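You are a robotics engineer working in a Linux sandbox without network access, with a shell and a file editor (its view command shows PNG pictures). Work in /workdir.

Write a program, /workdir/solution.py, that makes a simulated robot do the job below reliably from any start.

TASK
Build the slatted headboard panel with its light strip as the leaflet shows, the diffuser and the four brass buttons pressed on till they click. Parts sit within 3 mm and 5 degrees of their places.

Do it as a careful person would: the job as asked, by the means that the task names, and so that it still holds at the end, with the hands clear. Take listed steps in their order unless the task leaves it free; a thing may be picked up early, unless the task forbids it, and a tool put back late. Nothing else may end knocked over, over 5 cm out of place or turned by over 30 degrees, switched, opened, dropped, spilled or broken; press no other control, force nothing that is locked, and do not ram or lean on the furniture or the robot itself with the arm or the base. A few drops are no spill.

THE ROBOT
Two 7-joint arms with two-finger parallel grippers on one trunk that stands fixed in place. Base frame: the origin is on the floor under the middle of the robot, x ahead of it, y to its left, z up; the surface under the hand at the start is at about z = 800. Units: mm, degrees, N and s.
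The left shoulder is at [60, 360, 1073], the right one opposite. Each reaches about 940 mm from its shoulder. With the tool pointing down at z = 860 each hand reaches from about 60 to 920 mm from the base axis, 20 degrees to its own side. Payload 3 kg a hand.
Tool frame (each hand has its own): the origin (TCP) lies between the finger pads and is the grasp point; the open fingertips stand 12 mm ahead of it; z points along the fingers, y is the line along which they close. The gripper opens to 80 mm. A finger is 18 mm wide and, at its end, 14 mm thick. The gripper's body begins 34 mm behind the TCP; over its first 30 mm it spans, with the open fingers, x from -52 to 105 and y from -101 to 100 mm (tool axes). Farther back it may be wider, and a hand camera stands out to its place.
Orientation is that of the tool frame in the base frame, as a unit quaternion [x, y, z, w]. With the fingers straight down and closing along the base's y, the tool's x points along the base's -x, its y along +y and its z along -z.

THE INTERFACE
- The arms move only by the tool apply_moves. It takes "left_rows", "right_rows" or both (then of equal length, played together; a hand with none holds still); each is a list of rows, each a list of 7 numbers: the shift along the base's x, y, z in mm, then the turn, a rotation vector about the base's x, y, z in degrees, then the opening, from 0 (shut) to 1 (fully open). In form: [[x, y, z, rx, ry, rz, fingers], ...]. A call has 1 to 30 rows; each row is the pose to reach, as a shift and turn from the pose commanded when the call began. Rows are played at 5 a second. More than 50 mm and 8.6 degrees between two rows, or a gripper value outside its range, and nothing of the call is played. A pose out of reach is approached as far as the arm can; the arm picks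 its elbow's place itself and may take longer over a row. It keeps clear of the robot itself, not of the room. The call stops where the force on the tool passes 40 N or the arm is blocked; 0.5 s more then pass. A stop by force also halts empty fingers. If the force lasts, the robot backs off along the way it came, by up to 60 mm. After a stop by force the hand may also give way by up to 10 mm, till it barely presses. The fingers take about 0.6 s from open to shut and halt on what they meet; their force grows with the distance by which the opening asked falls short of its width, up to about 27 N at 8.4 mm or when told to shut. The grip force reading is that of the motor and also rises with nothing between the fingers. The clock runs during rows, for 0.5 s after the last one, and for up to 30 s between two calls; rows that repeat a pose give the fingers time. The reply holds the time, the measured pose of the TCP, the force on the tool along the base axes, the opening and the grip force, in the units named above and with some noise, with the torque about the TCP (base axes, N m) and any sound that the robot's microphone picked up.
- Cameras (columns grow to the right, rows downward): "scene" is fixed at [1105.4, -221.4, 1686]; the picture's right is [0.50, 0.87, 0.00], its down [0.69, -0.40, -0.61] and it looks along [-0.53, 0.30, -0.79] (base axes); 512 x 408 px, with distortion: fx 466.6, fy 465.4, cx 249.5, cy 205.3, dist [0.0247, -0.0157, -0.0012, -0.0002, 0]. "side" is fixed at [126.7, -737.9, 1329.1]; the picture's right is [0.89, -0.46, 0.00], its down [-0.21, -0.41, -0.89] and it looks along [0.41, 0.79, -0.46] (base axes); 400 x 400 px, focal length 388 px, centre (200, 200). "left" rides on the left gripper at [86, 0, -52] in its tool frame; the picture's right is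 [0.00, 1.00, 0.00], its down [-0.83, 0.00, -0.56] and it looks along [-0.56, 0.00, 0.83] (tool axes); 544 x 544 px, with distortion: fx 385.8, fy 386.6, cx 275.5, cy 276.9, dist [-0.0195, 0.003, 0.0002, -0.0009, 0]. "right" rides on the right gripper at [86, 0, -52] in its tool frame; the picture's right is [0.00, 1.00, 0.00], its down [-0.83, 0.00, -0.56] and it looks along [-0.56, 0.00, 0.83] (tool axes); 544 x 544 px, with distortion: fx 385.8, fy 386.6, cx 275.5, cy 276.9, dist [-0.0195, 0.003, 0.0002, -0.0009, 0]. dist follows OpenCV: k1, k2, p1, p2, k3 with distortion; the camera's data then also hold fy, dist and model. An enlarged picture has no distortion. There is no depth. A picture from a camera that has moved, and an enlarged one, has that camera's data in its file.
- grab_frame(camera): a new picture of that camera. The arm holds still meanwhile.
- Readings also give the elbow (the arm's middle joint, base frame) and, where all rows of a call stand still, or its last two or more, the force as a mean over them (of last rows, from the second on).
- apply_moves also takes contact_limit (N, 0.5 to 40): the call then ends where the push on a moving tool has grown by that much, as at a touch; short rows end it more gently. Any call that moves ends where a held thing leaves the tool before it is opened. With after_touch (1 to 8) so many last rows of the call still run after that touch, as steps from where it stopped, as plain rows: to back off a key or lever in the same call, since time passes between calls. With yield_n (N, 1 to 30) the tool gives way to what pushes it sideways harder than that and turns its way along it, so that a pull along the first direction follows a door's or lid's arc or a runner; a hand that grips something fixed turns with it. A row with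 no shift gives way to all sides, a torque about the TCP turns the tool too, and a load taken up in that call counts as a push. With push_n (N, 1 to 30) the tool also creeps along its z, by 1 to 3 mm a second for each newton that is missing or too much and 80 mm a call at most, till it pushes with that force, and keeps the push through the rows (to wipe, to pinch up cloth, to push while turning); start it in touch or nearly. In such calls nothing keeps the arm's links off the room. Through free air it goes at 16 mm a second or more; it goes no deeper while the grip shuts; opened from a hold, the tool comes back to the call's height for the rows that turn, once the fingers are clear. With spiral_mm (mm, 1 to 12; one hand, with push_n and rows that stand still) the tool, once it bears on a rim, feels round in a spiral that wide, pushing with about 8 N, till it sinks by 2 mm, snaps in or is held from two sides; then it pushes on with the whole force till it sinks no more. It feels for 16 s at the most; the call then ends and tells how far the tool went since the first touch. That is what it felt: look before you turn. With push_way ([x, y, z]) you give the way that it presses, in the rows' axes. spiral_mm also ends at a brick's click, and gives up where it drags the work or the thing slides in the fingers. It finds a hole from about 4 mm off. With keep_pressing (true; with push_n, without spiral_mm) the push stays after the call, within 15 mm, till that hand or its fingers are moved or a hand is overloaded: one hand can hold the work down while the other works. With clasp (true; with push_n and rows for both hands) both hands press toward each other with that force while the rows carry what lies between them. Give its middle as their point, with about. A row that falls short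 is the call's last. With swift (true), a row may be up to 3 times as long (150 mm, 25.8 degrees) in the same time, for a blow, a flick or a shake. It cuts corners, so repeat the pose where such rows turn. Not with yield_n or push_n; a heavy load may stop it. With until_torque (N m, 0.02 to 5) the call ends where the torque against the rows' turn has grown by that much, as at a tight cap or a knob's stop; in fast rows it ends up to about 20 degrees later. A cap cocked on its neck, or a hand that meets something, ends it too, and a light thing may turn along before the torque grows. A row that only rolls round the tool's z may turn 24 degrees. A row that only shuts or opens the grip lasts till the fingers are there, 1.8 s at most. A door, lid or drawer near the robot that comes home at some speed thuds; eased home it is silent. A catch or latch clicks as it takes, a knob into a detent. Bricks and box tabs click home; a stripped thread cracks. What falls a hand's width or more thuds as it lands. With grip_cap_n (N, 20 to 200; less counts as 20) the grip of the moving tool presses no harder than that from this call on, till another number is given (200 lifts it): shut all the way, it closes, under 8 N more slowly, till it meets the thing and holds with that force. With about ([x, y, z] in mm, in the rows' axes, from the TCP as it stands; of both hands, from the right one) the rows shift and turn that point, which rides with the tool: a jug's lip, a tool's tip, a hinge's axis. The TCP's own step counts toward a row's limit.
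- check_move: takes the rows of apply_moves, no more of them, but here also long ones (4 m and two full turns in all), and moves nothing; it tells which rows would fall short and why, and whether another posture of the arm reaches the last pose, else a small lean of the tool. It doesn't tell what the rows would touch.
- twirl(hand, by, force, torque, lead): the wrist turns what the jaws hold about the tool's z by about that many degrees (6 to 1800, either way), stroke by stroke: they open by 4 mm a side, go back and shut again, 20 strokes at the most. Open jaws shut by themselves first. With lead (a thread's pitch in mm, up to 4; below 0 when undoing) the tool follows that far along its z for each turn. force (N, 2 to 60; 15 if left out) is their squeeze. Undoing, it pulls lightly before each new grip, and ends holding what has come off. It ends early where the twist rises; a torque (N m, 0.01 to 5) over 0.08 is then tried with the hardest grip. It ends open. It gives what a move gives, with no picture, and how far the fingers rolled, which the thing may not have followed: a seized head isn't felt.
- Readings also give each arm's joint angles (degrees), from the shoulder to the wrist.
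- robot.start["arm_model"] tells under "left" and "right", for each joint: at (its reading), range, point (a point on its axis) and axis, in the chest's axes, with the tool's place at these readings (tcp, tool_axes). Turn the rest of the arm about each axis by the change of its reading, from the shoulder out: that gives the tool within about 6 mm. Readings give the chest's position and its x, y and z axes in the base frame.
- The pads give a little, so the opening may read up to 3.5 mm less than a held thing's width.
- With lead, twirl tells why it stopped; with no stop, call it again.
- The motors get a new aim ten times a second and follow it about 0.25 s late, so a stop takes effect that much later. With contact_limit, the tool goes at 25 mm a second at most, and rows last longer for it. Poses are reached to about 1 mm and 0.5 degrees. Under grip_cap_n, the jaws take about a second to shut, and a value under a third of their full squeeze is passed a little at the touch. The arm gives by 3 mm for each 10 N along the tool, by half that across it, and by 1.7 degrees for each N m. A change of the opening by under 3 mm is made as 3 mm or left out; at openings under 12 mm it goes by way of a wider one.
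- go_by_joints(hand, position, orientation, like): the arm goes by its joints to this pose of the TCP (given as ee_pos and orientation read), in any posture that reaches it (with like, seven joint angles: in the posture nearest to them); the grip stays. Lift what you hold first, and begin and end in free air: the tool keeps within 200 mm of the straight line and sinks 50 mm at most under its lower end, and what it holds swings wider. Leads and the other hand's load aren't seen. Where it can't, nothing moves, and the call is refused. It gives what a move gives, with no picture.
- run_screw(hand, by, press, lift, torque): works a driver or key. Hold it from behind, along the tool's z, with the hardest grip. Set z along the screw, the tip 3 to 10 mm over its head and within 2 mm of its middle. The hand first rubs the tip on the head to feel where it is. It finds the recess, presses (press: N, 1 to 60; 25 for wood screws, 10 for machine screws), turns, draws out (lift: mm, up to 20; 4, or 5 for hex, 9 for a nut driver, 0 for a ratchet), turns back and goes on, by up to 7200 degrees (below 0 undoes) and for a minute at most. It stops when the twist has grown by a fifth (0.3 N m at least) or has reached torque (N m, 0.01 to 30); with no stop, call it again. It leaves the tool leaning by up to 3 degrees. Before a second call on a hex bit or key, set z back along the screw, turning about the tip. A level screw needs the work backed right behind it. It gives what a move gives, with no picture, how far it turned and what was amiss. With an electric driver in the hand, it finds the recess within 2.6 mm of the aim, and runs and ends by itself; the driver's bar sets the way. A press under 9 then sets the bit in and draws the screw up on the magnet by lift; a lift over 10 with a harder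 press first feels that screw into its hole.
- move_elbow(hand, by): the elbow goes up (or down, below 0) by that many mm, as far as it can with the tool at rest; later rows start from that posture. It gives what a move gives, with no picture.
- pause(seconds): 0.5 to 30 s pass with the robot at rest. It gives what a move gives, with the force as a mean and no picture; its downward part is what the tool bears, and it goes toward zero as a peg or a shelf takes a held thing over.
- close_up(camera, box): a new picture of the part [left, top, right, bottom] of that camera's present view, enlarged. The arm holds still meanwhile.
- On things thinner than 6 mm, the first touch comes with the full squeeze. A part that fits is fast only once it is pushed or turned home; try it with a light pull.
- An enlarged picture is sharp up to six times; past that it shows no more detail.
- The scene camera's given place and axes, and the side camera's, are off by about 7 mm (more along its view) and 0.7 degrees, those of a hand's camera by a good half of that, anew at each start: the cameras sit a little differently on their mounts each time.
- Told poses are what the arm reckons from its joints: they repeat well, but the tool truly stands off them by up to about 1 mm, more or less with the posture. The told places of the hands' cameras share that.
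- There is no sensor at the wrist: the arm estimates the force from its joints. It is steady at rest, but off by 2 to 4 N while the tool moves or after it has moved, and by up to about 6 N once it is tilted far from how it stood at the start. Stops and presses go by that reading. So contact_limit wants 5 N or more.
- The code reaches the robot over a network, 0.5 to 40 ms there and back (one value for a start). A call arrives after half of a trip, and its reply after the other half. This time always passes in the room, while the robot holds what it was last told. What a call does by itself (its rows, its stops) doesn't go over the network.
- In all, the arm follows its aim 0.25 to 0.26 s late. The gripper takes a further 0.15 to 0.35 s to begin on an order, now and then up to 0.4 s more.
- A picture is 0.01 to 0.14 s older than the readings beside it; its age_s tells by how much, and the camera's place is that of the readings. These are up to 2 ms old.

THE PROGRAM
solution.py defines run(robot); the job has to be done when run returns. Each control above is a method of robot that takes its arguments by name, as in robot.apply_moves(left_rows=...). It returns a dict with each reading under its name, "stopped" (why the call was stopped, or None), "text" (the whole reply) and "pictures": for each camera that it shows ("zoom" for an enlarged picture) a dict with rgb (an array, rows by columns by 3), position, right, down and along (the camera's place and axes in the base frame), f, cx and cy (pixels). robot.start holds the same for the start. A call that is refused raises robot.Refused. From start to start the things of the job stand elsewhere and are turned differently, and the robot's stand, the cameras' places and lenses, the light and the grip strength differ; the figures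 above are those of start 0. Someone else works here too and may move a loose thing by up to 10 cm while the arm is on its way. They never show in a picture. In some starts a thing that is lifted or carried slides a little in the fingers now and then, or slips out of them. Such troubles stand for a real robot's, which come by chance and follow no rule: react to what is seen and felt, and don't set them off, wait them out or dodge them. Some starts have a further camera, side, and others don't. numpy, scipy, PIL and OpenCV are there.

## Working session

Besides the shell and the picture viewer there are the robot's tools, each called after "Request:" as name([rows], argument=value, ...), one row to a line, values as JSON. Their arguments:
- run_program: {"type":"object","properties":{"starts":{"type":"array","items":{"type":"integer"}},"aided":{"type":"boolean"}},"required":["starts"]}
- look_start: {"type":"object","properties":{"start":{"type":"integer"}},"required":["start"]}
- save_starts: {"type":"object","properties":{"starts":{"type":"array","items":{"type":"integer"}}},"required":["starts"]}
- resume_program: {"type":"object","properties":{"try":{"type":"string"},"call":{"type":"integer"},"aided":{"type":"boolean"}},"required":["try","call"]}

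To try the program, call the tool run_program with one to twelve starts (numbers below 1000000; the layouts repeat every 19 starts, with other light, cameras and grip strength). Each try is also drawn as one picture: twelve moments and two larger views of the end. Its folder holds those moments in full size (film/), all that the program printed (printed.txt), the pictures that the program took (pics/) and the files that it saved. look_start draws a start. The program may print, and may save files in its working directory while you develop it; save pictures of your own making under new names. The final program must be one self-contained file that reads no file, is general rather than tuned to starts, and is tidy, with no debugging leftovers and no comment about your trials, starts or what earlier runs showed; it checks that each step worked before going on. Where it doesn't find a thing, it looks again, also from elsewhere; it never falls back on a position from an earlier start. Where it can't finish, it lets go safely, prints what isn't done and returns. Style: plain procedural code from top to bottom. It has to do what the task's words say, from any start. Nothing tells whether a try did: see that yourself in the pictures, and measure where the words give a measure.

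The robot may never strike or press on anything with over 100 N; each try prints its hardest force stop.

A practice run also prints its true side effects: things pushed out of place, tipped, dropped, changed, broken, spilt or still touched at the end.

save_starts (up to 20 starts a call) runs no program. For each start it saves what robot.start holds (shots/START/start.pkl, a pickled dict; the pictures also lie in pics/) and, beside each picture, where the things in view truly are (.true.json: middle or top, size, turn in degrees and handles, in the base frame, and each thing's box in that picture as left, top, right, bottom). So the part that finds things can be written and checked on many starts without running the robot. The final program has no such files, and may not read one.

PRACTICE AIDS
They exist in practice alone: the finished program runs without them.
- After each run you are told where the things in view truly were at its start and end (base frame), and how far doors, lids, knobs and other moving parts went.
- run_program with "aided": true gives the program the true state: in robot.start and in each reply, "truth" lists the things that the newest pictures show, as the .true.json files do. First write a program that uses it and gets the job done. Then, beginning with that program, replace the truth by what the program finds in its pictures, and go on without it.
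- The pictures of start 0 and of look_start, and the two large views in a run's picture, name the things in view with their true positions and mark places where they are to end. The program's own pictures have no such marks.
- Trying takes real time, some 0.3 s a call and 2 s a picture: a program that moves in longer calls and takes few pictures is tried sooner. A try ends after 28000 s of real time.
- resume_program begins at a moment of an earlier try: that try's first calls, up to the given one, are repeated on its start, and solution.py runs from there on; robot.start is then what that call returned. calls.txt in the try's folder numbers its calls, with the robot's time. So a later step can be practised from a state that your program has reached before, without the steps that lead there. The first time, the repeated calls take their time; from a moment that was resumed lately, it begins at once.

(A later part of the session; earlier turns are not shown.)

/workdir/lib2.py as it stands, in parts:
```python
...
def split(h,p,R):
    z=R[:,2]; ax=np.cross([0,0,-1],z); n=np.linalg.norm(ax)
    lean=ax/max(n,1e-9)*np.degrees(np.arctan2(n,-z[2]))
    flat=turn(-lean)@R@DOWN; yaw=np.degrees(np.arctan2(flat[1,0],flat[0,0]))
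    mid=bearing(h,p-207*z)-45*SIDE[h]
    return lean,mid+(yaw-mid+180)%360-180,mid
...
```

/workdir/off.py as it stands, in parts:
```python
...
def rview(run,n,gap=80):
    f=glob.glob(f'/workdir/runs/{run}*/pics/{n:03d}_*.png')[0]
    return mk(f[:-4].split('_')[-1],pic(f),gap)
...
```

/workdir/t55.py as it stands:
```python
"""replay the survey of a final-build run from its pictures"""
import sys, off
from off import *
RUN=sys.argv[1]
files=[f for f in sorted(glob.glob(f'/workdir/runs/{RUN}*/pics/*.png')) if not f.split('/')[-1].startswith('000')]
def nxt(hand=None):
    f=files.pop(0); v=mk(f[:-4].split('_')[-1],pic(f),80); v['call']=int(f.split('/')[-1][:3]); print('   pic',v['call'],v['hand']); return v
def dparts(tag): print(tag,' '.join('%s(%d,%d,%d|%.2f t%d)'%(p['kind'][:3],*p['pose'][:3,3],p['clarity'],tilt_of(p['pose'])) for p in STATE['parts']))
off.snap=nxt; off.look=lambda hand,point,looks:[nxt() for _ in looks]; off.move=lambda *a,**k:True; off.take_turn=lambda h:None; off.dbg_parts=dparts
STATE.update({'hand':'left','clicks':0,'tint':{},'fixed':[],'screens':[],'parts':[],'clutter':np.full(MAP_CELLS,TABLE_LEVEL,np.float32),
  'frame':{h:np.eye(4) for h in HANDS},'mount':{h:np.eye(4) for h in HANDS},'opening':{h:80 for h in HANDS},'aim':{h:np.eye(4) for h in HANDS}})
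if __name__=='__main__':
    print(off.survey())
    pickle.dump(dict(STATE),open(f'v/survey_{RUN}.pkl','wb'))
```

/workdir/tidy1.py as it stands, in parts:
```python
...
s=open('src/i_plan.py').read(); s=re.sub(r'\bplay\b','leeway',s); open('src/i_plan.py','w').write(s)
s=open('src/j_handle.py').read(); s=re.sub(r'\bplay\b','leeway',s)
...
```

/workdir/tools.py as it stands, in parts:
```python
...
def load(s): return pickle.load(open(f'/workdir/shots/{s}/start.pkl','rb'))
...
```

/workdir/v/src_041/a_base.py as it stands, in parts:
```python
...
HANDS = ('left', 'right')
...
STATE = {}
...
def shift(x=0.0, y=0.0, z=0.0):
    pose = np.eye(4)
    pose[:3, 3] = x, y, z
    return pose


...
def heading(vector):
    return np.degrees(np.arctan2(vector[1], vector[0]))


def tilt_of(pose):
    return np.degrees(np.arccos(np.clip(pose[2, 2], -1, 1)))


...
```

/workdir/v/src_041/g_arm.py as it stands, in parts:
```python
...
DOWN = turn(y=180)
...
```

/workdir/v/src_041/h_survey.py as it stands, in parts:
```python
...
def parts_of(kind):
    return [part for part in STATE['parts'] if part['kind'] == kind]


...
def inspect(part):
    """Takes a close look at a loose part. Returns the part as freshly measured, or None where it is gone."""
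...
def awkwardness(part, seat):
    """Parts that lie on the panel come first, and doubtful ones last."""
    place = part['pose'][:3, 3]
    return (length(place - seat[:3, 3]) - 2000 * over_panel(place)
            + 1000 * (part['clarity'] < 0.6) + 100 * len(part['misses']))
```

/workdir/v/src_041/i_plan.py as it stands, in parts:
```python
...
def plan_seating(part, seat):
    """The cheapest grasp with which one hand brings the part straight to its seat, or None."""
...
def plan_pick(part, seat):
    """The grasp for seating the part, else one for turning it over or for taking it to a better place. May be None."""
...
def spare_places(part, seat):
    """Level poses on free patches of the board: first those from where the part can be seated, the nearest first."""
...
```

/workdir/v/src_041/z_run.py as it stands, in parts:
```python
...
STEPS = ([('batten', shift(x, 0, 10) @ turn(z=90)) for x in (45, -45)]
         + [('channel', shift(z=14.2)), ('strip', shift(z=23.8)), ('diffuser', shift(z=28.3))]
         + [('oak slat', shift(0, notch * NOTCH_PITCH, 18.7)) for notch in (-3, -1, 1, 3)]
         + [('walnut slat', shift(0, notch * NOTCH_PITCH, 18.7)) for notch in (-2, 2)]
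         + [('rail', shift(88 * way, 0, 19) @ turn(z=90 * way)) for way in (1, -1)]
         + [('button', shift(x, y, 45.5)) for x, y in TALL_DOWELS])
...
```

Request:
run_program(starts=[186,187,188,189,190,191,192,193,194,195,196,197])

```text
start 186: the program ran to its end; ended at 960 s after 506 calls; force stops 0; side effects: none; picture: runs/041_start186/film.png
truly, at the start (base frame, mm): notched batten middle [552.0, -170.0, 822.0], turned 0.0 degrees; oak capping rail middle [552.0, -280.0, 831.0], turned 0.0 degrees; notched batten middle [552.0, -223.0, 822.0], turned 0.0 degrees; oak capping rail middle [552.0, -342.0, 831.0], turned 0.0 degrees; walnut slat middle [444.0, 467.0, 825.0], turned -41.0 degrees; oak slat middle [473.0, 305.0, 825.0], turned 0.0 degrees; oak slat middle [524.0, 305.0, 825.0], turned 0.0 degrees; oak slat middle [575.0, 305.0, 825.0], turned 0.0 degrees; walnut slat middle [626.0, 305.0, 825.0], turned 0.0 degrees; oak slat middle [678.0, 351.0, 825.0], turned 1.0 degrees; aluminium light channel middle [602.0, 478.0, 821.0], turned 95.0 degrees; light strip middle [422.0, 118.0, 817.0], turned 0.0 degrees; opal diffuser middle [422.0, -58.0, 816.0], turned 0.0 degrees; brass cover button middle [445.0, -458.0, 807.0], turned -126.0 degrees; brass cover button middle [702.0, -385.0, 819.0], turned -125.0 degrees; brass cover button middle [615.0, -441.0, 807.0], turned -128.0 degrees
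truly, at the end (base frame, mm): notched batten middle [626.0, 29.0, 834.0], turned 90.0 degrees; oak capping rail middle [668.0, 29.0, 843.0], turned 90.0 degrees; notched batten middle [536.0, 29.0, 834.0], turned 90.0 degrees; oak capping rail middle [493.0, 29.0, 843.0], turned -90.0 degrees; walnut slat middle [581.0, 101.0, 842.0], turned -90.0 degrees; oak slat middle [581.0, 65.0, 842.0], turned 90.0 degrees; oak slat middle [581.0, -7.0, 842.0], turned -90.0 degrees; oak slat middle [581.0, -79.0, 842.0], turned -90.0 degrees; walnut slat middle [581.0, -43.0, 842.0], turned -90.0 degrees; oak slat middle [581.0, 137.0, 842.0], turned -90.0 degrees; aluminium light channel middle [581.0, 29.0, 838.0], turned 90.0 degrees; light strip middle [581.0, 28.0, 847.0], turned 90.0 degrees; opal diffuser middle [581.0, 29.0, 852.0], turned 90.0 degrees; brass cover button middle [673.0, 140.0, 870.0], turned 160.0 degrees; brass cover button middle [487.0, 139.0, 870.0], turned -21.0 degrees; brass cover button middle [673.0, -80.0, 870.0], turned 24.0 degrees

start 187: the program ran to its end; ended at 924 s after 496 calls; force stops 0; side effects: none; picture: runs/041_start187/film.png
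truly, at the start (base frame, mm): notched batten middle [402.0, -120.0, 822.0], turned 0.0 degrees; oak capping rail middle [402.0, -230.0, 831.0], turned 0.0 degrees; notched batten middle [402.0, -173.0, 822.0], turned 0.0 degrees; oak capping rail middle [374.0, -297.0, 831.0], turned -8.0 degrees; walnut slat middle [272.0, 355.0, 825.0], turned 0.0 degrees; oak slat middle [323.0, 355.0, 825.0], turned 0.0 degrees; oak slat middle [374.0, 355.0, 825.0], turned 0.0 degrees; oak slat middle [425.0, 355.0, 825.0], turned 0.0 degrees; walnut slat middle [476.0, 355.0, 825.0], turned 0.0 degrees; oak slat middle [604.0, 388.0, 820.0], turned -101.0 degrees; aluminium light channel middle [492.0, 504.0, 821.0], turned -117.0 degrees; light strip middle [272.0, 168.0, 817.0], turned 0.0 degrees; opal diffuser middle [272.0, -8.0, 816.0], turned 0.0 degrees; brass cover button middle [560.0, -398.0, 807.0], turned -164.0 degrees; brass cover button middle [338.0, -382.0, 807.0], turned 41.0 degrees; brass cover button middle [590.0, -172.0, 807.0], turned 124.0 degrees
truly, at the end (base frame, mm): notched batten middle [476.0, 79.0, 834.0], turned -90.0 degrees; oak capping rail middle [518.0, 79.0, 843.0], turned 90.0 degrees; notched batten middle [386.0, 79.0, 834.0], turned -90.0 degrees; oak capping rail middle [343.0, 79.0, 843.0], turned -90.0 degrees; walnut slat middle [431.0, 151.0, 842.0], turned 90.0 degrees; oak slat middle [430.0, 115.0, 842.0], turned 90.0 degrees; oak slat middle [430.0, 44.0, 842.0], turned 90.0 degrees; oak slat middle [431.0, -29.0, 842.0], turned -90.0 degrees; walnut slat middle [431.0, 7.0, 842.0], turned 90.0 degrees; oak slat middle [431.0, 188.0, 842.0], turned 90.0 degrees; aluminium light channel middle [431.0, 79.0, 838.0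], turned -90.0 degrees; light strip middle [431.0, 79.0, 847.0], turned 90.0 degrees; opal diffuser middle [431.0, 79.0, 852.0], turned 90.0 degrees; brass cover button middle [524.0, 189.0, 870.0], turned -120.0 degrees; brass cover button middle [338.0, 189.0, 870.0], turned -17.0 degrees; brass cover button middle [337.0, -31.0, 870.0], turned -126.0 degrees

start 188: the program ran to its end; ended at 1002 s after 512 calls; force stops 0; side effects: none; picture: runs/041_start188/film.png
truly, at the start (base frame, mm): notched batten middle [502.0, -220.0, 822.0], turned 0.0 degrees; oak capping rail middle [502.0, -330.0, 831.0], turned 0.0 degrees; notched batten middle [502.0, -273.0, 822.0], turned 0.0 degrees; oak capping rail middle [502.0, -392.0, 831.0], turned 0.0 degrees; walnut slat middle [372.0, 255.0, 825.0], turned 0.0 degrees; oak slat middle [423.0, 255.0, 825.0], turned 0.0 degrees; oak slat middle [474.0, 255.0, 825.0], turned 0.0 degrees; oak slat middle [525.0, 255.0, 825.0], turned 0.0 degrees; walnut slat middle [726.0, 259.0, 814.0], turned 45.0 degrees; oak slat middle [615.0, 275.0, 825.0], turned -7.0 degrees; aluminium light channel middle [474.0, 408.0, 821.0], turned -104.0 degrees; light strip middle [372.0, 68.0, 817.0], turned 0.0 degrees; opal diffuser middle [372.0, -108.0, 816.0], turned 0.0 degrees; brass cover button middle [601.0, -497.0, 807.0], turned 49.0 degrees; brass cover button middle [548.0, -493.0, 807.0], turned -114.0 degrees; brass cover button middle [389.0, -489.0, 807.0], turned 143.0 degrees
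truly, at the end (base frame, mm): notched batten middle [576.0, -20.0, 834.0], turned 90.0 degrees; oak capping rail middle [618.0, -21.0, 843.0], turned 90.0 degrees; notched batten middle [486.0, -20.0, 834.0], turned 90.0 degrees; oak capping rail middle [442.0, -20.0, 843.0], turned -90.0 degrees; walnut slat middle [531.0, -92.0, 842.0], turned -90.0 degrees; oak slat middle [531.0, 15.0, 842.0], turned 90.0 degrees; oak slat middle [531.0, -56.0, 842.0], turned 90.0 degrees; oak slat middle [531.0, -129.0, 842.0], turned -90.0 degrees; walnut slat middle [530.0, 51.0, 842.0], turned -90.0 degrees; oak slat middle [531.0, 88.0, 842.0], turned 90.0 degrees; aluminium light channel middle [531.0, -21.0, 838.0], turned -90.0 degrees; light strip middle [531.0, -21.0, 847.0], turned 90.0 degrees; opal diffuser middle [531.0, -21.0, 852.0], turned 90.0 degrees; brass cover button middle [623.0, -130.0, 870.0], turned 34.0 degrees; brass cover button middle [437.0, 90.0, 870.0], turned -100.0 degrees; brass cover button middle [437.0, -130.0, 870.0], turned 127.0 degrees

start 189: the program ran to its end; ended at 1068 s after 541 calls; force stops 0; side effects: none; picture: runs/041_start189/film.png
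truly, at the start (base frame, mm): notched batten middle [452.0, -170.0, 822.0], turned 0.0 degrees; oak capping rail middle [444.0, -269.0, 831.0], turned 179.0 degrees; notched batten middle [424.0, -213.0, 822.0], turned -3.0 degrees; oak capping rail middle [452.0, -342.0, 831.0], turned 0.0 degrees; walnut slat middle [322.0, 305.0, 825.0], turned 0.0 degrees; oak slat middle [373.0, 305.0, 825.0], turned 0.0 degrees; oak slat middle [424.0, 305.0, 825.0], turned 0.0 degrees; oak slat middle [475.0, 305.0, 825.0], turned 0.0 degrees; walnut slat middle [526.0, 305.0, 825.0], turned 0.0 degrees; oak slat middle [671.0, 323.0, 820.0], turned -101.0 degrees; aluminium light channel middle [402.0, 508.0, 810.0], turned 91.0 degrees; light strip middle [322.0, 118.0, 817.0], turned 0.0 degrees; opal diffuser middle [322.0, -58.0, 816.0], turned 0.0 degrees; brass cover button middle [380.0, -460.0, 807.0], turned -30.0 degrees; brass cover button middle [399.0, -414.0, 819.0], turned -116.0 degrees; brass cover button middle [339.0, -437.0, 807.0], turned -137.0 degrees
truly, at the end (base frame, mm): notched batten middle [525.0, 29.0, 834.0], turned -90.0 degrees; oak capping rail middle [568.0, 29.0, 843.0], turned 90.0 degrees; notched batten middle [435.0, 29.0, 834.0], turned 90.0 degrees; oak capping rail middle [393.0, 30.0, 843.0], turned -90.0 degrees; walnut slat middle [481.0, 101.0, 842.0], turned 90.0 degrees; oak slat middle [481.0, 65.0, 842.0], turned 90.0 degrees; oak slat middle [480.0, -7.0, 842.0], turned -90.0 degrees; oak slat middle [480.0, -79.0, 842.0], turned -90.0 degrees; walnut slat middle [480.0, -43.0, 842.0], turned -90.0 degrees; oak slat middle [481.0, 137.0, 842.0], turned 90.0 degrees; aluminium light channel middle [480.0, 29.0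, 838.0], turned 90.0 degrees; light strip middle [480.0, 29.0, 847.0], turned -90.0 degrees; opal diffuser middle [480.0, 29.0, 852.0], turned 90.0 degrees; brass cover button middle [573.0, -80.0, 870.0], turned 66.0 degrees; brass cover button middle [387.0, -80.0, 870.0], turned -102.0 degrees; brass cover button middle [573.0, 140.0, 870.0], turned 73.0 degrees

start 190: the program ran to its end; ended at 704 s after 282 calls; force stops 0; side effects: none; picture: runs/041_start190/film.png
truly, at the start (base frame, mm): notched batten middle [552.0, -70.0, 822.0], turned 0.0 degrees; oak capping rail middle [552.0, -180.0, 831.0], turned 0.0 degrees; notched batten middle [552.0, -123.0, 822.0], turned 0.0 degrees; oak capping rail middle [552.0, -242.0, 831.0], turned 0.0 degrees; walnut slat middle [422.0, 405.0, 825.0], turned 0.0 degrees; oak slat middle [473.0, 405.0, 825.0], turned 0.0 degrees; oak slat middle [524.0, 405.0, 825.0], turned 0.0 degrees; oak slat middle [575.0, 405.0, 825.0], turned 0.0 degrees; walnut slat middle [626.0, 405.0, 825.0], turned 0.0 degrees; oak slat middle [725.0, 431.0, 823.0], turned -144.0 degrees; aluminium light channel middle [598.0, 589.0, 819.0], turned 57.0 degrees; light strip middle [422.0, 218.0, 817.0], turned 0.0 degrees; opal diffuser middle [422.0, 42.0, 816.0], turned 0.0 degrees; brass cover button middle [533.0, -284.0, 819.0], turned 178.0 degrees; brass cover button middle [477.0, -341.0, 807.0], turned 106.0 degrees; brass cover button middle [746.0, -177.0, 807.0], turned 73.0 degrees
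truly, at the end (base frame, mm): notched batten middle [578.0, -84.0, 822.0], turned -1.0 degrees; oak capping rail middle [552.0, -182.0, 831.0], turned 0.0 degrees; notched batten middle [534.0, -128.0, 822.0], turned 1.0 degrees; oak capping rail middle [552.0, -242.0, 831.0], turned 0.0 degrees; walnut slat middle [422.0, 405.0, 825.0], turned 0.0 degrees; oak slat middle [473.0, 405.0, 825.0], turned 0.0 degrees; oak slat middle [524.0, 405.0, 825.0], turned 0.0 degrees; oak slat middle [575.0, 405.0, 825.0], turned 0.0 degrees; walnut slat middle [626.0, 405.0, 825.0], turned 0.0 degrees; oak slat middle [725.0, 431.0, 823.0], turned -144.0 degrees; aluminium light channel middle [598.0, 589.0, 819.0], turned 57.0 degrees; light strip middle [422.0, 218.0, 817.0], turned 0.0 degrees; opal diffuser middle [422.0, 42.0, 816.0], turned 0.0 degrees; brass cover button middle [533.0, -284.0, 819.0], turned 178.0 degrees; brass cover button middle [477.0, -341.0, 807.0], turned 106.0 degrees; brass cover button middle [746.0, -177.0, 807.0], turned 73.0 degrees
Not done: batten, batten, channel, strip, diffuser, oak slat, oak slat, oak slat, oak slat, walnut slat, walnut slat, rail, rail, button, button, button, button

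start 191: the program ran to its end; ended at 1005 s after 538 calls; force stops 0; side effects: none; picture: runs/041_start191/film.png
truly, at the start (base frame, mm): notched batten middle [452.0, -220.0, 822.0], turned 0.0 degrees; oak capping rail middle [452.0, -330.0, 831.0], turned 0.0 degrees; notched batten middle [452.0, -273.0, 822.0], turned 0.0 degrees; oak capping rail middle [452.0, -392.0, 831.0], turned 0.0 degrees; walnut slat middle [312.0, 319.0, 825.0], turned -15.0 degrees; oak slat middle [580.0, 376.0, 825.0], turned -167.0 degrees; oak slat middle [424.0, 255.0, 825.0], turned 0.0 degrees; oak slat middle [475.0, 255.0, 825.0], turned 0.0 degrees; walnut slat middle [526.0, 255.0, 825.0], turned 0.0 degrees; oak slat middle [662.0, 228.0, 820.0], turned 80.0 degrees; aluminium light channel middle [457.0, 435.0, 820.0], turned -27.0 degrees; light strip middle [322.0, 68.0, 817.0], turned 0.0 degrees; opal diffuser middle [322.0, -108.0, 816.0], turned 0.0 degrees; brass cover button middle [604.0, -505.0, 809.0], turned -152.0 degrees; brass cover button middle [625.0, -268.0, 807.0], turned -131.0 degrees; brass cover button middle [468.0, -489.0, 809.0], turned -176.0 degrees
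truly, at the end (base frame, mm): notched batten middle [525.0, -21.0, 834.0], turned 90.0 degrees; oak capping rail middle [568.0, -20.0, 843.0], turned 90.0 degrees; notched batten middle [435.0, -21.0, 834.0], turned 90.0 degrees; oak capping rail middle [392.0, -21.0, 843.0], turned -90.0 degrees; walnut slat middle [480.0, 51.0, 842.0], turned -90.0 degrees; oak slat middle [480.0, 87.0, 842.0], turned -90.0 degrees; oak slat middle [480.0, -57.0, 842.0], turned 90.0 degrees; oak slat middle [481.0, -129.0, 842.0], turned -90.0 degrees; walnut slat middle [481.0, -93.0, 842.0], turned -90.0 degrees; oak slat middle [480.0, 15.0, 842.0], turned 90.0 degrees; aluminium light channel middle [481.0, -21.0, 838.0], turned -90.0 degrees; light strip middle [481.0, -22.0, 847.0], turned 90.0 degrees; opal diffuser middle [481.0, -21.0, 852.0], turned 90.0 degrees; brass cover button middle [573.0, 89.0, 870.0], turned 127.0 degrees; brass cover button middle [387.0, -131.0, 870.0], turned -56.0 degrees; brass cover button middle [387.0, 89.0, 870.0], turned 48.0 degrees

start 192: the program ran to its end; ended at 912 s after 489 calls; force stops 0; side effects: none; picture: runs/041_start192/film.png
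truly, at the start (base frame, mm): notched batten middle [452.0, -170.0, 822.0], turned 0.0 degrees; oak capping rail middle [452.0, -280.0, 831.0], turned 0.0 degrees; notched batten middle [452.0, -223.0, 822.0], turned 0.0 degrees; oak capping rail middle [452.0, -342.0, 831.0], turned 0.0 degrees; walnut slat middle [322.0, 305.0, 825.0], turned 0.0 degrees; oak slat middle [373.0, 305.0, 825.0], turned 0.0 degrees; oak slat middle [424.0, 305.0, 825.0], turned 0.0 degrees; oak slat middle [475.0, 305.0, 825.0], turned 0.0 degrees; walnut slat middle [526.0, 305.0, 825.0], turned 0.0 degrees; oak slat middle [641.0, 332.0, 820.0], turned -144.0 degrees; aluminium light channel middle [454.0, 479.0, 821.0], turned 91.0 degrees; light strip middle [322.0, 118.0, 817.0], turned 0.0 degrees; opal diffuser middle [322.0, -58.0, 816.0], turned 0.0 degrees; brass cover button middle [643.0, -290.0, 807.0], turned -176.0 degrees; brass cover button middle [375.0, -457.0, 807.0], turned -93.0 degrees; brass cover button middle [493.0, -386.0, 819.0], turned 85.0 degrees
truly, at the end (base frame, mm): notched batten middle [525.0, 30.0, 834.0], turned -90.0 degrees; oak capping rail middle [567.0, 30.0, 843.0], turned 90.0 degrees; notched batten middle [435.0, 29.0, 834.0], turned 90.0 degrees; oak capping rail middle [392.0, 29.0, 843.0], turned -90.0 degrees; walnut slat middle [480.0, 102.0, 842.0], turned 90.0 degrees; oak slat middle [480.0, 65.0, 842.0], turned 90.0 degrees; oak slat middle [480.0, -6.0, 842.0], turned 90.0 degrees; oak slat middle [480.0, -79.0, 842.0], turned -90.0 degrees; walnut slat middle [480.0, -43.0, 842.0], turned 90.0 degrees; oak slat middle [480.0, 138.0, 842.0], turned -90.0 degrees; aluminium light channel middle [480.0, 29.0, 838.0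], turned 90.0 degrees; light strip middle [480.0, 29.0, 847.0], turned 90.0 degrees; opal diffuser middle [480.0, 29.0, 852.0], turned 90.0 degrees; brass cover button middle [387.0, 139.0, 870.0], turned -71.0 degrees; brass cover button middle [573.0, 140.0, 870.0], turned -169.0 degrees; brass cover button middle [387.0, -81.0, 870.0], turned 70.0 degrees

start 193: the program ran to its end; ended at 922 s after 492 calls; force stops 0; side effects: none; picture: runs/041_start193/film.png
truly, at the start (base frame, mm): notched batten middle [452.0, -70.0, 822.0], turned 0.0 degrees; oak capping rail middle [452.0, -180.0, 831.0], turned 0.0 degrees; notched batten middle [452.0, -123.0, 822.0], turned 0.0 degrees; oak capping rail middle [452.0, -242.0, 831.0], turned 0.0 degrees; walnut slat middle [322.0, 405.0, 825.0], turned 0.0 degrees; oak slat middle [373.0, 405.0, 825.0], turned 0.0 degrees; oak slat middle [424.0, 405.0, 825.0], turned 0.0 degrees; oak slat middle [475.0, 405.0, 825.0], turned 0.0 degrees; walnut slat middle [526.0, 405.0, 825.0], turned 0.0 degrees; oak slat middle [577.0, 405.0, 825.0], turned 0.0 degrees; aluminium light channel middle [390.0, 579.0, 821.0], turned 68.0 degrees; light strip middle [322.0, 218.0, 817.0], turned 0.0 degrees; opal diffuser middle [322.0, 42.0, 816.0], turned 0.0 degrees; brass cover button middle [519.0, -295.0, 819.0], turned 117.0 degrees; brass cover button middle [393.0, -356.0, 807.0], turned 53.0 degrees; brass cover button middle [556.0, -287.0, 819.0], turned 44.0 degrees
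truly, at the end (base frame, mm): notched batten middle [526.0, 131.0, 834.0], turned -90.0 degrees; oak capping rail middle [568.0, 131.0, 843.0], turned 90.0 degrees; notched batten middle [436.0, 130.0, 834.0], turned -90.0 degrees; oak capping rail middle [392.0, 130.0, 843.0], turned -90.0 degrees; walnut slat middle [481.0, 203.0, 842.0], turned 90.0 degrees; oak slat middle [481.0, 239.0, 842.0], turned 90.0 degrees; oak slat middle [480.0, 95.0, 842.0], turned 90.0 degrees; oak slat middle [481.0, 22.0, 842.0], turned -90.0 degrees; walnut slat middle [481.0, 58.0, 842.0], turned 90.0 degrees; oak slat middle [481.0, 166.0, 842.0], turned 90.0 degrees; aluminium light channel middle [481.0, 131.0, 838.0], turned 90.0 degrees; light strip middle [481.0, 131.0, 847.0], turned 90.0 degrees; opal diffuser middle [481.0, 131.0, 852.0], turned 90.0 degrees; brass cover button middle [387.0, 20.0, 870.0], turned -137.0 degrees; brass cover button middle [573.0, 240.0, 870.0], turned -23.0 degrees; brass cover button middle [387.0, 240.0, 870.0], turned 118.0 degrees

start 194: the program ran to its end; ended at 876 s after 477 calls; force stops 0; side effects: none; picture: runs/041_start194/film.png
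truly, at the start (base frame, mm): notched batten middle [602.0, -70.0, 822.0], turned 0.0 degrees; oak capping rail middle [602.0, -180.0, 831.0], turned 0.0 degrees; notched batten middle [643.0, -121.0, 822.0], turned -178.0 degrees; oak capping rail middle [602.0, -242.0, 831.0], turned 0.0 degrees; walnut slat middle [472.0, 405.0, 825.0], turned 0.0 degrees; oak slat middle [523.0, 405.0, 825.0], turned 0.0 degrees; oak slat middle [574.0, 405.0, 825.0], turned 0.0 degrees; oak slat middle [625.0, 405.0, 825.0], turned 0.0 degrees; walnut slat middle [676.0, 405.0, 825.0], turned 0.0 degrees; oak slat middle [727.0, 405.0, 825.0], turned 0.0 degrees; aluminium light channel middle [522.0, 530.0, 821.0], turned -102.0 degrees; light strip middle [472.0, 218.0, 817.0], turned 0.0 degrees; opal diffuser middle [472.0, 42.0, 816.0], turned 0.0 degrees; brass cover button middle [780.0, -202.0, 807.0], turned -162.0 degrees; brass cover button middle [694.0, -314.0, 819.0], turned 136.0 degrees; brass cover button middle [622.0, -335.0, 807.0], turned 79.0 degrees
truly, at the end (base frame, mm): notched batten middle [676.0, 130.0, 834.0], turned 90.0 degrees; oak capping rail middle [718.0, 131.0, 843.0], turned 90.0 degrees; notched batten middle [586.0, 130.0, 834.0], turned 90.0 degrees; oak capping rail middle [542.0, 130.0, 843.0], turned -90.0 degrees; walnut slat middle [631.0, 203.0, 842.0], turned -90.0 degrees; oak slat middle [631.0, 239.0, 842.0], turned -90.0 degrees; oak slat middle [631.0, 95.0, 842.0], turned -90.0 degrees; oak slat middle [631.0, 22.0, 842.0], turned -90.0 degrees; walnut slat middle [631.0, 58.0, 842.0], turned -90.0 degrees; oak slat middle [631.0, 166.0, 842.0], turned -90.0 degrees; aluminium light channel middle [631.0, 131.0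, 838.0], turned -90.0 degrees; light strip middle [632.0, 131.0, 847.0], turned 90.0 degrees; opal diffuser middle [631.0, 131.0, 852.0], turned 90.0 degrees; brass cover button middle [537.0, 240.0, 870.0], turned 107.0 degrees; brass cover button middle [723.0, 20.0, 870.0], turned -59.0 degrees; brass cover button middle [723.0, 240.0, 870.0], turned -147.0 degrees

start 195: the program ran to its end; ended at 1014 s after 524 calls; force stops 0; side effects: none; picture: runs/041_start195/film.png
truly, at the start (base frame, mm): notched batten middle [502.0, -120.0, 822.0], turned 0.0 degrees; oak capping rail middle [502.0, -230.0, 831.0], turned 0.0 degrees; notched batten middle [502.0, -173.0, 822.0], turned 0.0 degrees; oak capping rail middle [502.0, -292.0, 831.0], turned 0.0 degrees; walnut slat middle [333.0, 449.0, 825.0], turned 170.0 degrees; oak slat middle [423.0, 355.0, 825.0], turned 0.0 degrees; oak slat middle [474.0, 355.0, 825.0], turned 0.0 degrees; oak slat middle [525.0, 355.0, 825.0], turned 0.0 degrees; walnut slat middle [576.0, 355.0, 825.0], turned 0.0 degrees; oak slat middle [627.0, 355.0, 825.0], turned 0.0 degrees; aluminium light channel middle [567.0, 506.0, 821.0], turned 99.0 degrees; light strip middle [372.0, 168.0, 817.0], turned 0.0 degrees; opal diffuser middle [372.0, -8.0, 816.0], turned 0.0 degrees; brass cover button middle [607.0, -391.0, 807.0], turned -104.0 degrees; brass cover button middle [671.0, -364.0, 807.0], turned -97.0 degrees; brass cover button middle [505.0, -394.0, 807.0], turned 127.0 degrees
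truly, at the end (base frame, mm): notched batten middle [485.0, 81.0, 834.0], turned -90.0 degrees; oak capping rail middle [618.0, 81.0, 843.0], turned 90.0 degrees; notched batten middle [575.0, 81.0, 834.0], turned 90.0 degrees; oak capping rail middle [442.0, 81.0, 843.0], turned -90.0 degrees; walnut slat middle [531.0, 153.0, 842.0], turned 90.0 degrees; oak slat middle [531.0, 189.0, 842.0], turned -90.0 degrees; oak slat middle [530.0, 45.0, 842.0], turned -90.0 degrees; oak slat middle [530.0, -27.0, 842.0], turned -90.0 degrees; walnut slat middle [530.0, 9.0, 842.0], turned -90.0 degrees; oak slat middle [531.0, 117.0, 842.0], turned -90.0 degrees; aluminium light channel middle [530.0, 81.0, 838.0], turned 90.0 degrees; light strip middle [530.0, 81.0, 847.0], turned 90.0 degrees; opal diffuser middle [530.0, 81.0, 852.0], turned 90.0 degrees; brass cover button middle [623.0, -30.0, 870.0], turned 61.0 degrees; brass cover button middle [623.0, 190.0, 870.0], turned 23.0 degrees; brass cover button middle [437.0, 191.0, 870.0], turned 105.0 degrees

start 196: the program ran to its end; ended at 940 s after 498 calls; force stops 0; side effects: none; picture: runs/041_start196/film.png
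truly, at the start (base frame, mm): notched batten middle [527.0, -18.0, 822.0], turned 178.0 degrees; oak capping rail middle [552.0, -130.0, 831.0], turned 0.0 degrees; notched batten middle [552.0, -73.0, 822.0], turned 0.0 degrees; oak capping rail middle [552.0, -192.0, 831.0], turned 0.0 degrees; walnut slat middle [422.0, 455.0, 825.0], turned 0.0 degrees; oak slat middle [473.0, 455.0, 825.0], turned 0.0 degrees; oak slat middle [524.0, 455.0, 825.0], turned 0.0 degrees; oak slat middle [575.0, 455.0, 825.0], turned 0.0 degrees; walnut slat middle [765.0, 485.0, 820.0], turned 46.0 degrees; oak slat middle [677.0, 455.0, 825.0], turned 0.0 degrees; aluminium light channel middle [520.0, 639.0, 819.0], turned -68.0 degrees; light strip middle [422.0, 268.0, 817.0], turned 0.0 degrees; opal diffuser middle [422.0, 92.0, 816.0], turned 0.0 degrees; brass cover button middle [502.0, -245.0, 819.0], turned -14.0 degrees; brass cover button middle [602.0, -286.0, 807.0], turned 149.0 degrees; brass cover button middle [616.0, -249.0, 819.0], turned -17.0 degrees
truly, at the end (base frame, mm): notched batten middle [626.0, 180.0, 834.0], turned -90.0 degrees; oak capping rail middle [668.0, 180.0, 843.0], turned 90.0 degrees; notched batten middle [536.0, 180.0, 834.0], turned -90.0 degrees; oak capping rail middle [493.0, 180.0, 843.0], turned -90.0 degrees; walnut slat middle [581.0, 107.0, 842.0], turned 90.0 degrees; oak slat middle [580.0, 288.0, 842.0], turned 90.0 degrees; oak slat middle [581.0, 144.0, 842.0], turned 90.0 degrees; oak slat middle [581.0, 71.0, 842.0], turned -90.0 degrees; walnut slat middle [581.0, 252.0, 842.0], turned -90.0 degrees; oak slat middle [581.0, 216.0, 842.0], turned -90.0 degrees; aluminium light channel middle [581.0, 179.0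, 838.0], turned -90.0 degrees; light strip middle [581.0, 179.0, 847.0], turned 90.0 degrees; opal diffuser middle [581.0, 179.0, 852.0], turned 90.0 degrees; brass cover button middle [487.0, 70.0, 870.0], turned -133.0 degrees; brass cover button middle [673.0, 70.0, 870.0], turned -46.0 degrees; brass cover button middle [673.0, 290.0, 870.0], turned 149.0 degrees

start 197: the program ran to its end; ended at 950 s after 503 calls; force stops 0; side effects: none; picture: runs/041_start197/film.png
truly, at the start (base frame, mm): notched batten middle [552.0, -220.0, 822.0], turned 0.0 degrees; oak capping rail middle [552.0, -330.0, 831.0], turned 0.0 degrees; notched batten middle [513.0, -262.0, 822.0], turned -2.0 degrees; oak capping rail middle [552.0, -392.0, 831.0], turned 0.0 degrees; walnut slat middle [422.0, 255.0, 825.0], turned 0.0 degrees; oak slat middle [473.0, 255.0, 825.0], turned 0.0 degrees; oak slat middle [524.0, 255.0, 825.0], turned 0.0 degrees; oak slat middle [575.0, 255.0, 825.0], turned 0.0 degrees; walnut slat middle [626.0, 255.0, 825.0], turned 0.0 degrees; oak slat middle [737.0, 305.0, 810.0], turned -177.0 degrees; aluminium light channel middle [450.0, 402.0, 821.0], turned -120.0 degrees; light strip middle [422.0, 68.0, 817.0], turned 0.0 degrees; opal diffuser middle [422.0, -108.0, 816.0], turned 0.0 degrees; brass cover button middle [475.0, -465.0, 819.0], turned -71.0 degrees; brass cover button middle [738.0, -302.0, 807.0], turned -126.0 degrees; brass cover button middle [466.0, -505.0, 807.0], turned 135.0 degrees
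truly, at the end (base frame, mm): notched batten middle [625.0, -21.0, 834.0], turned -90.0 degrees; oak capping rail middle [668.0, -21.0, 843.0], turned 90.0 degrees; notched batten middle [535.0, -21.0, 834.0], turned 90.0 degrees; oak capping rail middle [492.0, -21.0, 843.0], turned -90.0 degrees; walnut slat middle [581.0, 51.0, 842.0], turned 90.0 degrees; oak slat middle [581.0, 15.0, 842.0], turned 90.0 degrees; oak slat middle [581.0, -57.0, 842.0], turned 90.0 degrees; oak slat middle [581.0, -129.0, 842.0], turned 90.0 degrees; walnut slat middle [580.0, -93.0, 842.0], turned 90.0 degrees; oak slat middle [581.0, 87.0, 842.0], turned -90.0 degrees; aluminium light channel middle [581.0, -21.0, 838.0], turned -90.0 degrees; light strip middle [580.0, -21.0, 847.0], turned 90.0 degrees; opal diffuser middle [581.0, -21.0, 852.0], turned 90.0 degrees; brass cover button middle [487.0, 89.0, 870.0], turned -98.0 degrees; brass cover button middle [487.0, -131.0, 870.0], turned -65.0 degrees; brass cover button middle [673.0, 90.0, 870.0], turned -32.0 degrees
```

```bash
cd /workdir; python - <<'EOF'
from PIL import Image, ImageDraw
import glob
fs=sorted(glob.glob('runs/041_start190/pics/*.png'))
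fs=[f for f in fs if 50<=int(f.split('/')[-1][:3])]
print(len(fs),[f.split('/')[-1][:5] for f in fs])
W=Image.new('RGB',(6*330,4*330))
for i,f in enumerate(fs[:24]):
    im=Image.open(f).resize((330,330)); ImageDraw.Draw(im).text((5,5),f.split('/')[-1],fill='yellow'); W.paste(im,(i%6*330,i//6*330))
W.save('v/a.png')
EOF
export OMP_NUM_THREADS=1; python t55.py 041_start190 | grep -v "pic "
```

```text
55 ['050_r', '053_r', '056_r', '058_r', '061_r', '063_r', '066_r', '068_r', '070_r', '080_r', '082_r', '085_r', '098_r', '100_r', '103_r', '115_r', '117_r', '120_r', '132_r', '134_r', '136_r', '148_r', '150_r', '153_r', '164_r', '167_r', '169_r', '181_r', '183_r', '185_r', '197_r', '199_r', '202_r', '213_r', '215_r', '218_r', '229_r', '231_r', '234_r', '245_r', '247_r', '250_r', '261_r', '263_r', '266_r', '277_r', '279_r', '282_r', '293_r', '295_r', '298_r', '300_r', '302_r', '313_r', '316_r']
leaflet [164.14 -19.96 -24.  ] -0.587792063810355 0.8455052776313761
calibrated left 5 [ 2.26  1.71  2.19  0.07  0.06 -0.22  0.01  0.01 -0.01  0.01 -0.02  0.01] 0.26275598033944403
drill [185.08 380.55 184.64] 0.011390249813793302 0.6886347463500709
scan oak(-56,275,1|0.90 t1) oak(-108,275,1|0.87 t0) wal(45,275,1|0.82 t1) oak(143,301,0|0.78 t8) oak(-6,275,1|0.71 t0) wal(-159,275,1|0.73 t0) cha(16,460,-4|0.64 t8)
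calibrated right 5 [ 3.76  4.26 -0.09 -0.31  0.28 -0.31 -0.   -0.    0.09  0.   -0.   -0.  ] 0.14918421271411791
glue gun [ 117.27 -554.68   98.6 ] 120.2448753417811 0.5667634939542957
scan oak(-56,275,1|0.90 t1) oak(-108,275,1|0.87 t0) wal(45,275,1|0.82 t1) oak(143,301,0|0.78 t8) oak(-6,275,1|0.71 t0) wal(-159,275,1|0.73 t0) cha(16,460,-4|0.64 t8) rai(-27,-371,8|0.94 t0) dif(-157,-87,-6|0.93 t0) rai(-27,-309,8|0.88 t0) bat(-27,-199,-1|0.88 t0) bat(-27,-252,-1|0.86 t0) but(89,-470,-12|0.79 t87) but(167,-306,-16|0.82 t86) but(-44,-414,-7|0.80 t134) but(-102,-470,-18|0.81 t0)
scan oak(-56,275,1|0.90 t1) oak(-108,275,1|0.87 t0) wal(45,275,1|0.82 t1) oak(143,301,0|0.78 t8) oak(-6,275,1|0.71 t0) wal(-159,275,1|0.73 t0) rai(-27,-371,8|0.94 t0) dif(-157,-87,-6|0.93 t0) rai(-27,-309,8|0.88 t0) bat(-27,-199,-1|0.88 t0) bat(-27,-252,-1|0.86 t0) but(89,-470,-12|0.79 t87) but(167,-306,-16|0.82 t86) but(-44,-414,-7|0.80 t134) but(-102,-470,-18|0.81 t0) str(-157,87,-5|0.96 t0) cha(18,460,-5|0.87 t20)
leaflet [162.63 -17.23 -24.  ] -0.7049856973688337 0.885870364582752
True
```

View /workdir/v/a.png

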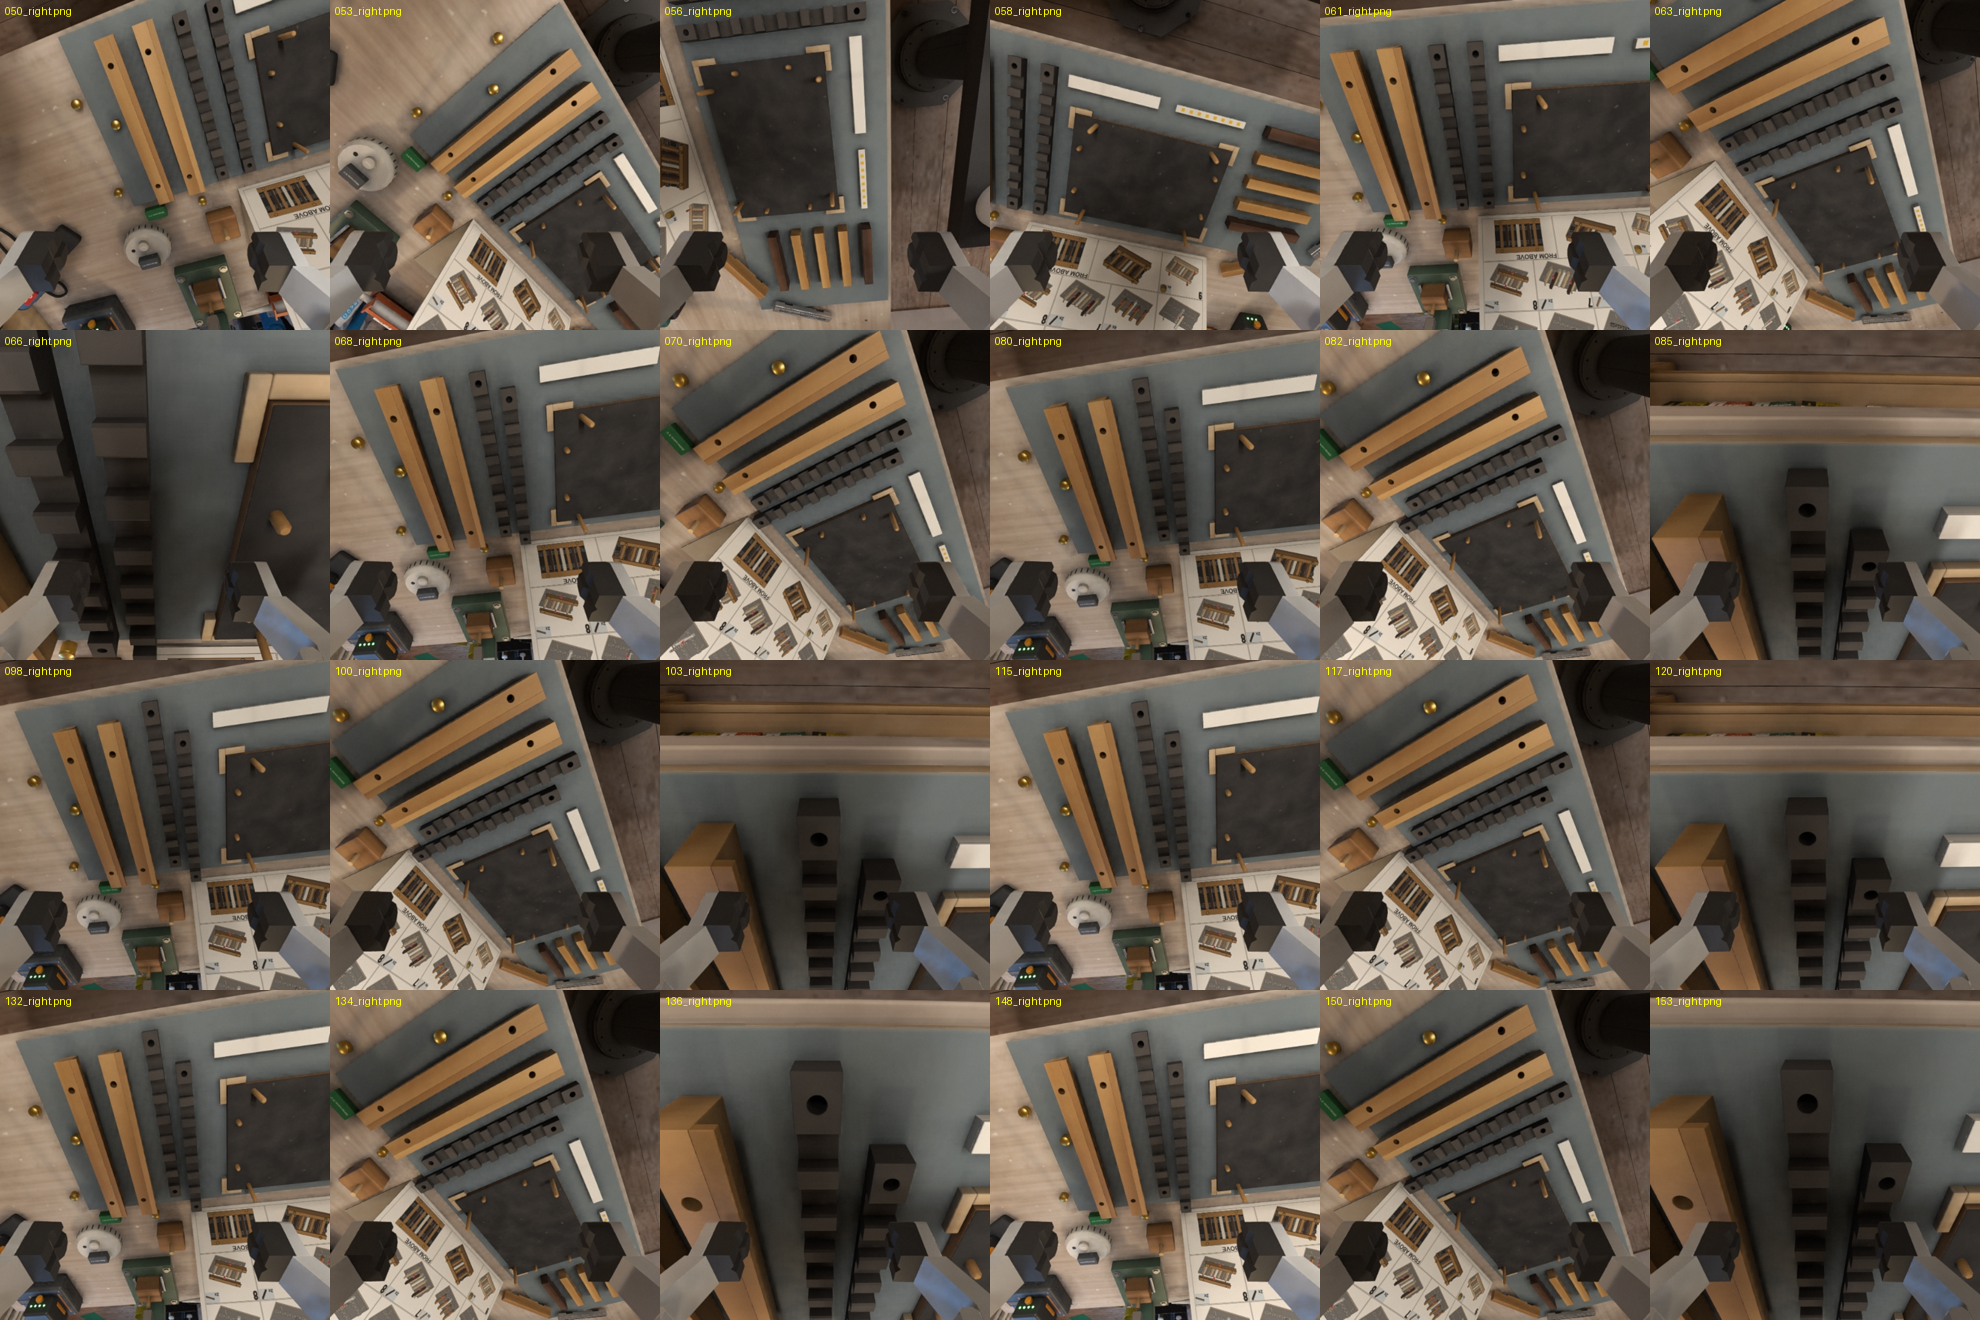

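```bash
cd /workdir; export OMP_NUM_THREADS=1; cat > t59.py <<'EOF'
import off
from off import *
RUN='041_start190'
STATE.update(pickle.load(open(f'v/survey_{RUN}.pkl','rb'))); STATE['hand']='right'
STATE['aim']={h:shift(-100,-200,250)@DOWN for h in HANDS}
def V(*ns): return [rview(RUN,n) for n in ns]
def dp(t,p): print(t,p['kind'],p['pose'][:3,3],'yaw %.1f tilt %.1f cl %.2f'%(heading(p['pose'][:,0]),tilt_of(p['pose']),p['clarity']))
off.dbg_part=dp
seat=STEPS[0][1]
def show():
    for p in parts_of('batten'):
        dp('   have',p); g=plan_seating(p,seat); q=plan_pick(p,seat)
        print('      seating',g and (g['cost'],g['hold'][:3,3]),'pick',q and (q['cost'],q['hold'][:3,3],tilt_of(DOWN@q['hold'])),'spare',[s[:2,3] for s in islice(spare_places(p,seat),4)])
for ns in ((61,63),(68,70),(80,82),(98,100),(115,117),(132,134)):
    off.look=lambda *a:V(*ns)
    known=min(parts_of('batten'),key=lambda p:awkwardness(p,seat)); print(ns); dp('known',known)
    part=inspect(known); show()
    if ns==(61,63): part['misses'].append(plan_pick(part,seat)['tool'])
    pickle.dump(dict(STATE),open(f'v/st190_{ns[0]}.pkl','wb'))
EOF
python t59.py
```

```text
(61, 63)
known batten [ -27.52 -199.3    -1.22] yaw -0.0 tilt 0.6 cl 0.88Traceback (most recent call last):
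  File "/workdir/t59.py", line 17, in <module>
    part=inspect(known); show()
  File "/workdir/src/h_survey.py", line 217, in inspect
    found = [other for other in take_stock(views, place, size / 2 + 100) if other['kind'] == kind]
                                ~~~~~~~~~~^^^^^^^^^^^^^^^^^^^^^^^^^^^^^^
  File "/workdir/src/h_survey.py", line 166, in take_stock
    dbg_save('stock', views=[view['call'] for view in views], middle=middle, half=half, sure=sure, kinds=kinds, hints=hints, found=found)  #DBG
                             ~~~~^^^^^^^^
KeyError: 'call'
```

```bash
cd /workdir; export OMP_NUM_THREADS=1; sed -i "s/def V(\*ns): return \[rview(RUN,n) for n in ns\]/def V(*ns): return [{**rview(RUN,n),'call':n} for n in ns]/" t59.py; python t59.py
```

```text
(61, 63)
known batten [ -27.52 -199.3    -1.22] yaw -0.0 tilt 0.6 cl 0.88
inspect batten [ -27.69 -199.61   -1.73] yaw -0.1 tilt 0.7 cl 0.84
   have batten [ -27.59 -252.38   -1.  ] yaw -0.0 tilt 0.1 cl 0.86
      seating (np.float64(12.03550970108759), array([-18.,   0.,   9.])) pick (np.float64(12.03550970108759), array([-18.,   0.,   9.]), np.float64(8.537736462515939e-07)) spare []
   have batten [ -27.69 -199.61   -1.73] yaw -0.1 tilt 0.7 cl 0.84
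      seating (np.float64(0.5355097010875913), array([-18.,   0.,   5.])) pick (np.float64(0.5355097010875913), array([-18.,   0.,   5.]), np.float64(0.0)) spare []
(68, 70)
known batten [ -27.59 -252.38   -1.  ] yaw -0.0 tilt 0.1 cl 0.86
inspect batten [ -27.6  -252.85   -1.75] yaw 180.0 tilt 0.9 cl 0.85
   have batten [  -1.17 -214.67   -1.88] yaw -0.4 tilt 1.0 cl 0.84
      seating None pick None spare []
   have batten [ -27.6  -252.85   -1.75] yaw 180.0 tilt 0.9 cl 0.85
      seating None pick None spare []
(80, 82)
known batten [ -27.6  -252.85   -1.75] yaw 180.0 tilt 0.9 cl 0.85
inspect batten [ -47.11 -252.94   -1.67] yaw -0.1 tilt 0.8 cl 0.84
   have batten [  -1.17 -214.67   -1.88] yaw -0.4 tilt 1.0 cl 0.84
      seating None pick (np.float64(14.0), array([126.,   0.,   5.]), np.float64(8.537736462515939e-07)) spare []
   have batten [ -47.11 -252.94   -1.67] yaw -0.1 tilt 0.8 cl 0.84
      seating None pick (np.float64(23.5), array([-126.,    0.,    9.]), np.float64(0.0)) spare []
(98, 100)
known batten [ -47.11 -252.94   -1.67] yaw -0.1 tilt 0.8 cl 0.84
inspect batten [ -46.89 -253.12   -1.24] yaw -0.0 tilt 0.5 cl 0.84
   have batten [  -1.17 -214.67   -1.88] yaw -0.4 tilt 1.0 cl 0.84
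      seating None pick (np.float64(14.0), array([126.,   0.,   5.]), np.float64(8.537736462515939e-07)) spare []
   have batten [ -46.89 -253.12   -1.24] yaw -0.0 tilt 0.5 cl 0.84
      seating None pick (np.float64(23.5), array([-126.,    0.,    9.]), np.float64(0.0)) spare []
(115, 117)
known batten [ -46.89 -253.12   -1.24] yaw -0.0 tilt 0.5 cl 0.84
inspect batten [ -47.21 -253.93   -1.32] yaw 0.0 tilt 0.8 cl 0.85
   have batten [  -1.17 -214.67   -1.88] yaw -0.4 tilt 1.0 cl 0.84
      seating None pick (np.float64(14.0), array([126.,   0.,   5.]), np.float64(8.537736462515939e-07)) spare []
   have batten [ -47.21 -253.93   -1.32] yaw 0.0 tilt 0.8 cl 0.85
      seating None pick (np.float64(26.0), array([-126.,    0.,    9.]), np.float64(8.537736462515939e-07)) spare []
(132, 134)
known batten [ -47.21 -253.93   -1.32] yaw 0.0 tilt 0.8 cl 0.85
inspect batten [ -47.52 -254.35   -1.42] yaw 0.1 tilt 0.8 cl 0.84
   have batten [  -1.17 -214.67   -1.88] yaw -0.4 tilt 1.0 cl 0.84
      seating None pick (np.float64(14.0), array([126.,   0.,   5.]), np.float64(8.537736462515939e-07)) spare []
   have batten [ -47.52 -254.35   -1.42] yaw 0.1 tilt 0.8 cl 0.84
      seating None pick (np.float64(22.0), array([-90.,  -0.,   9.]), np.float64(0.0)) spare []
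```

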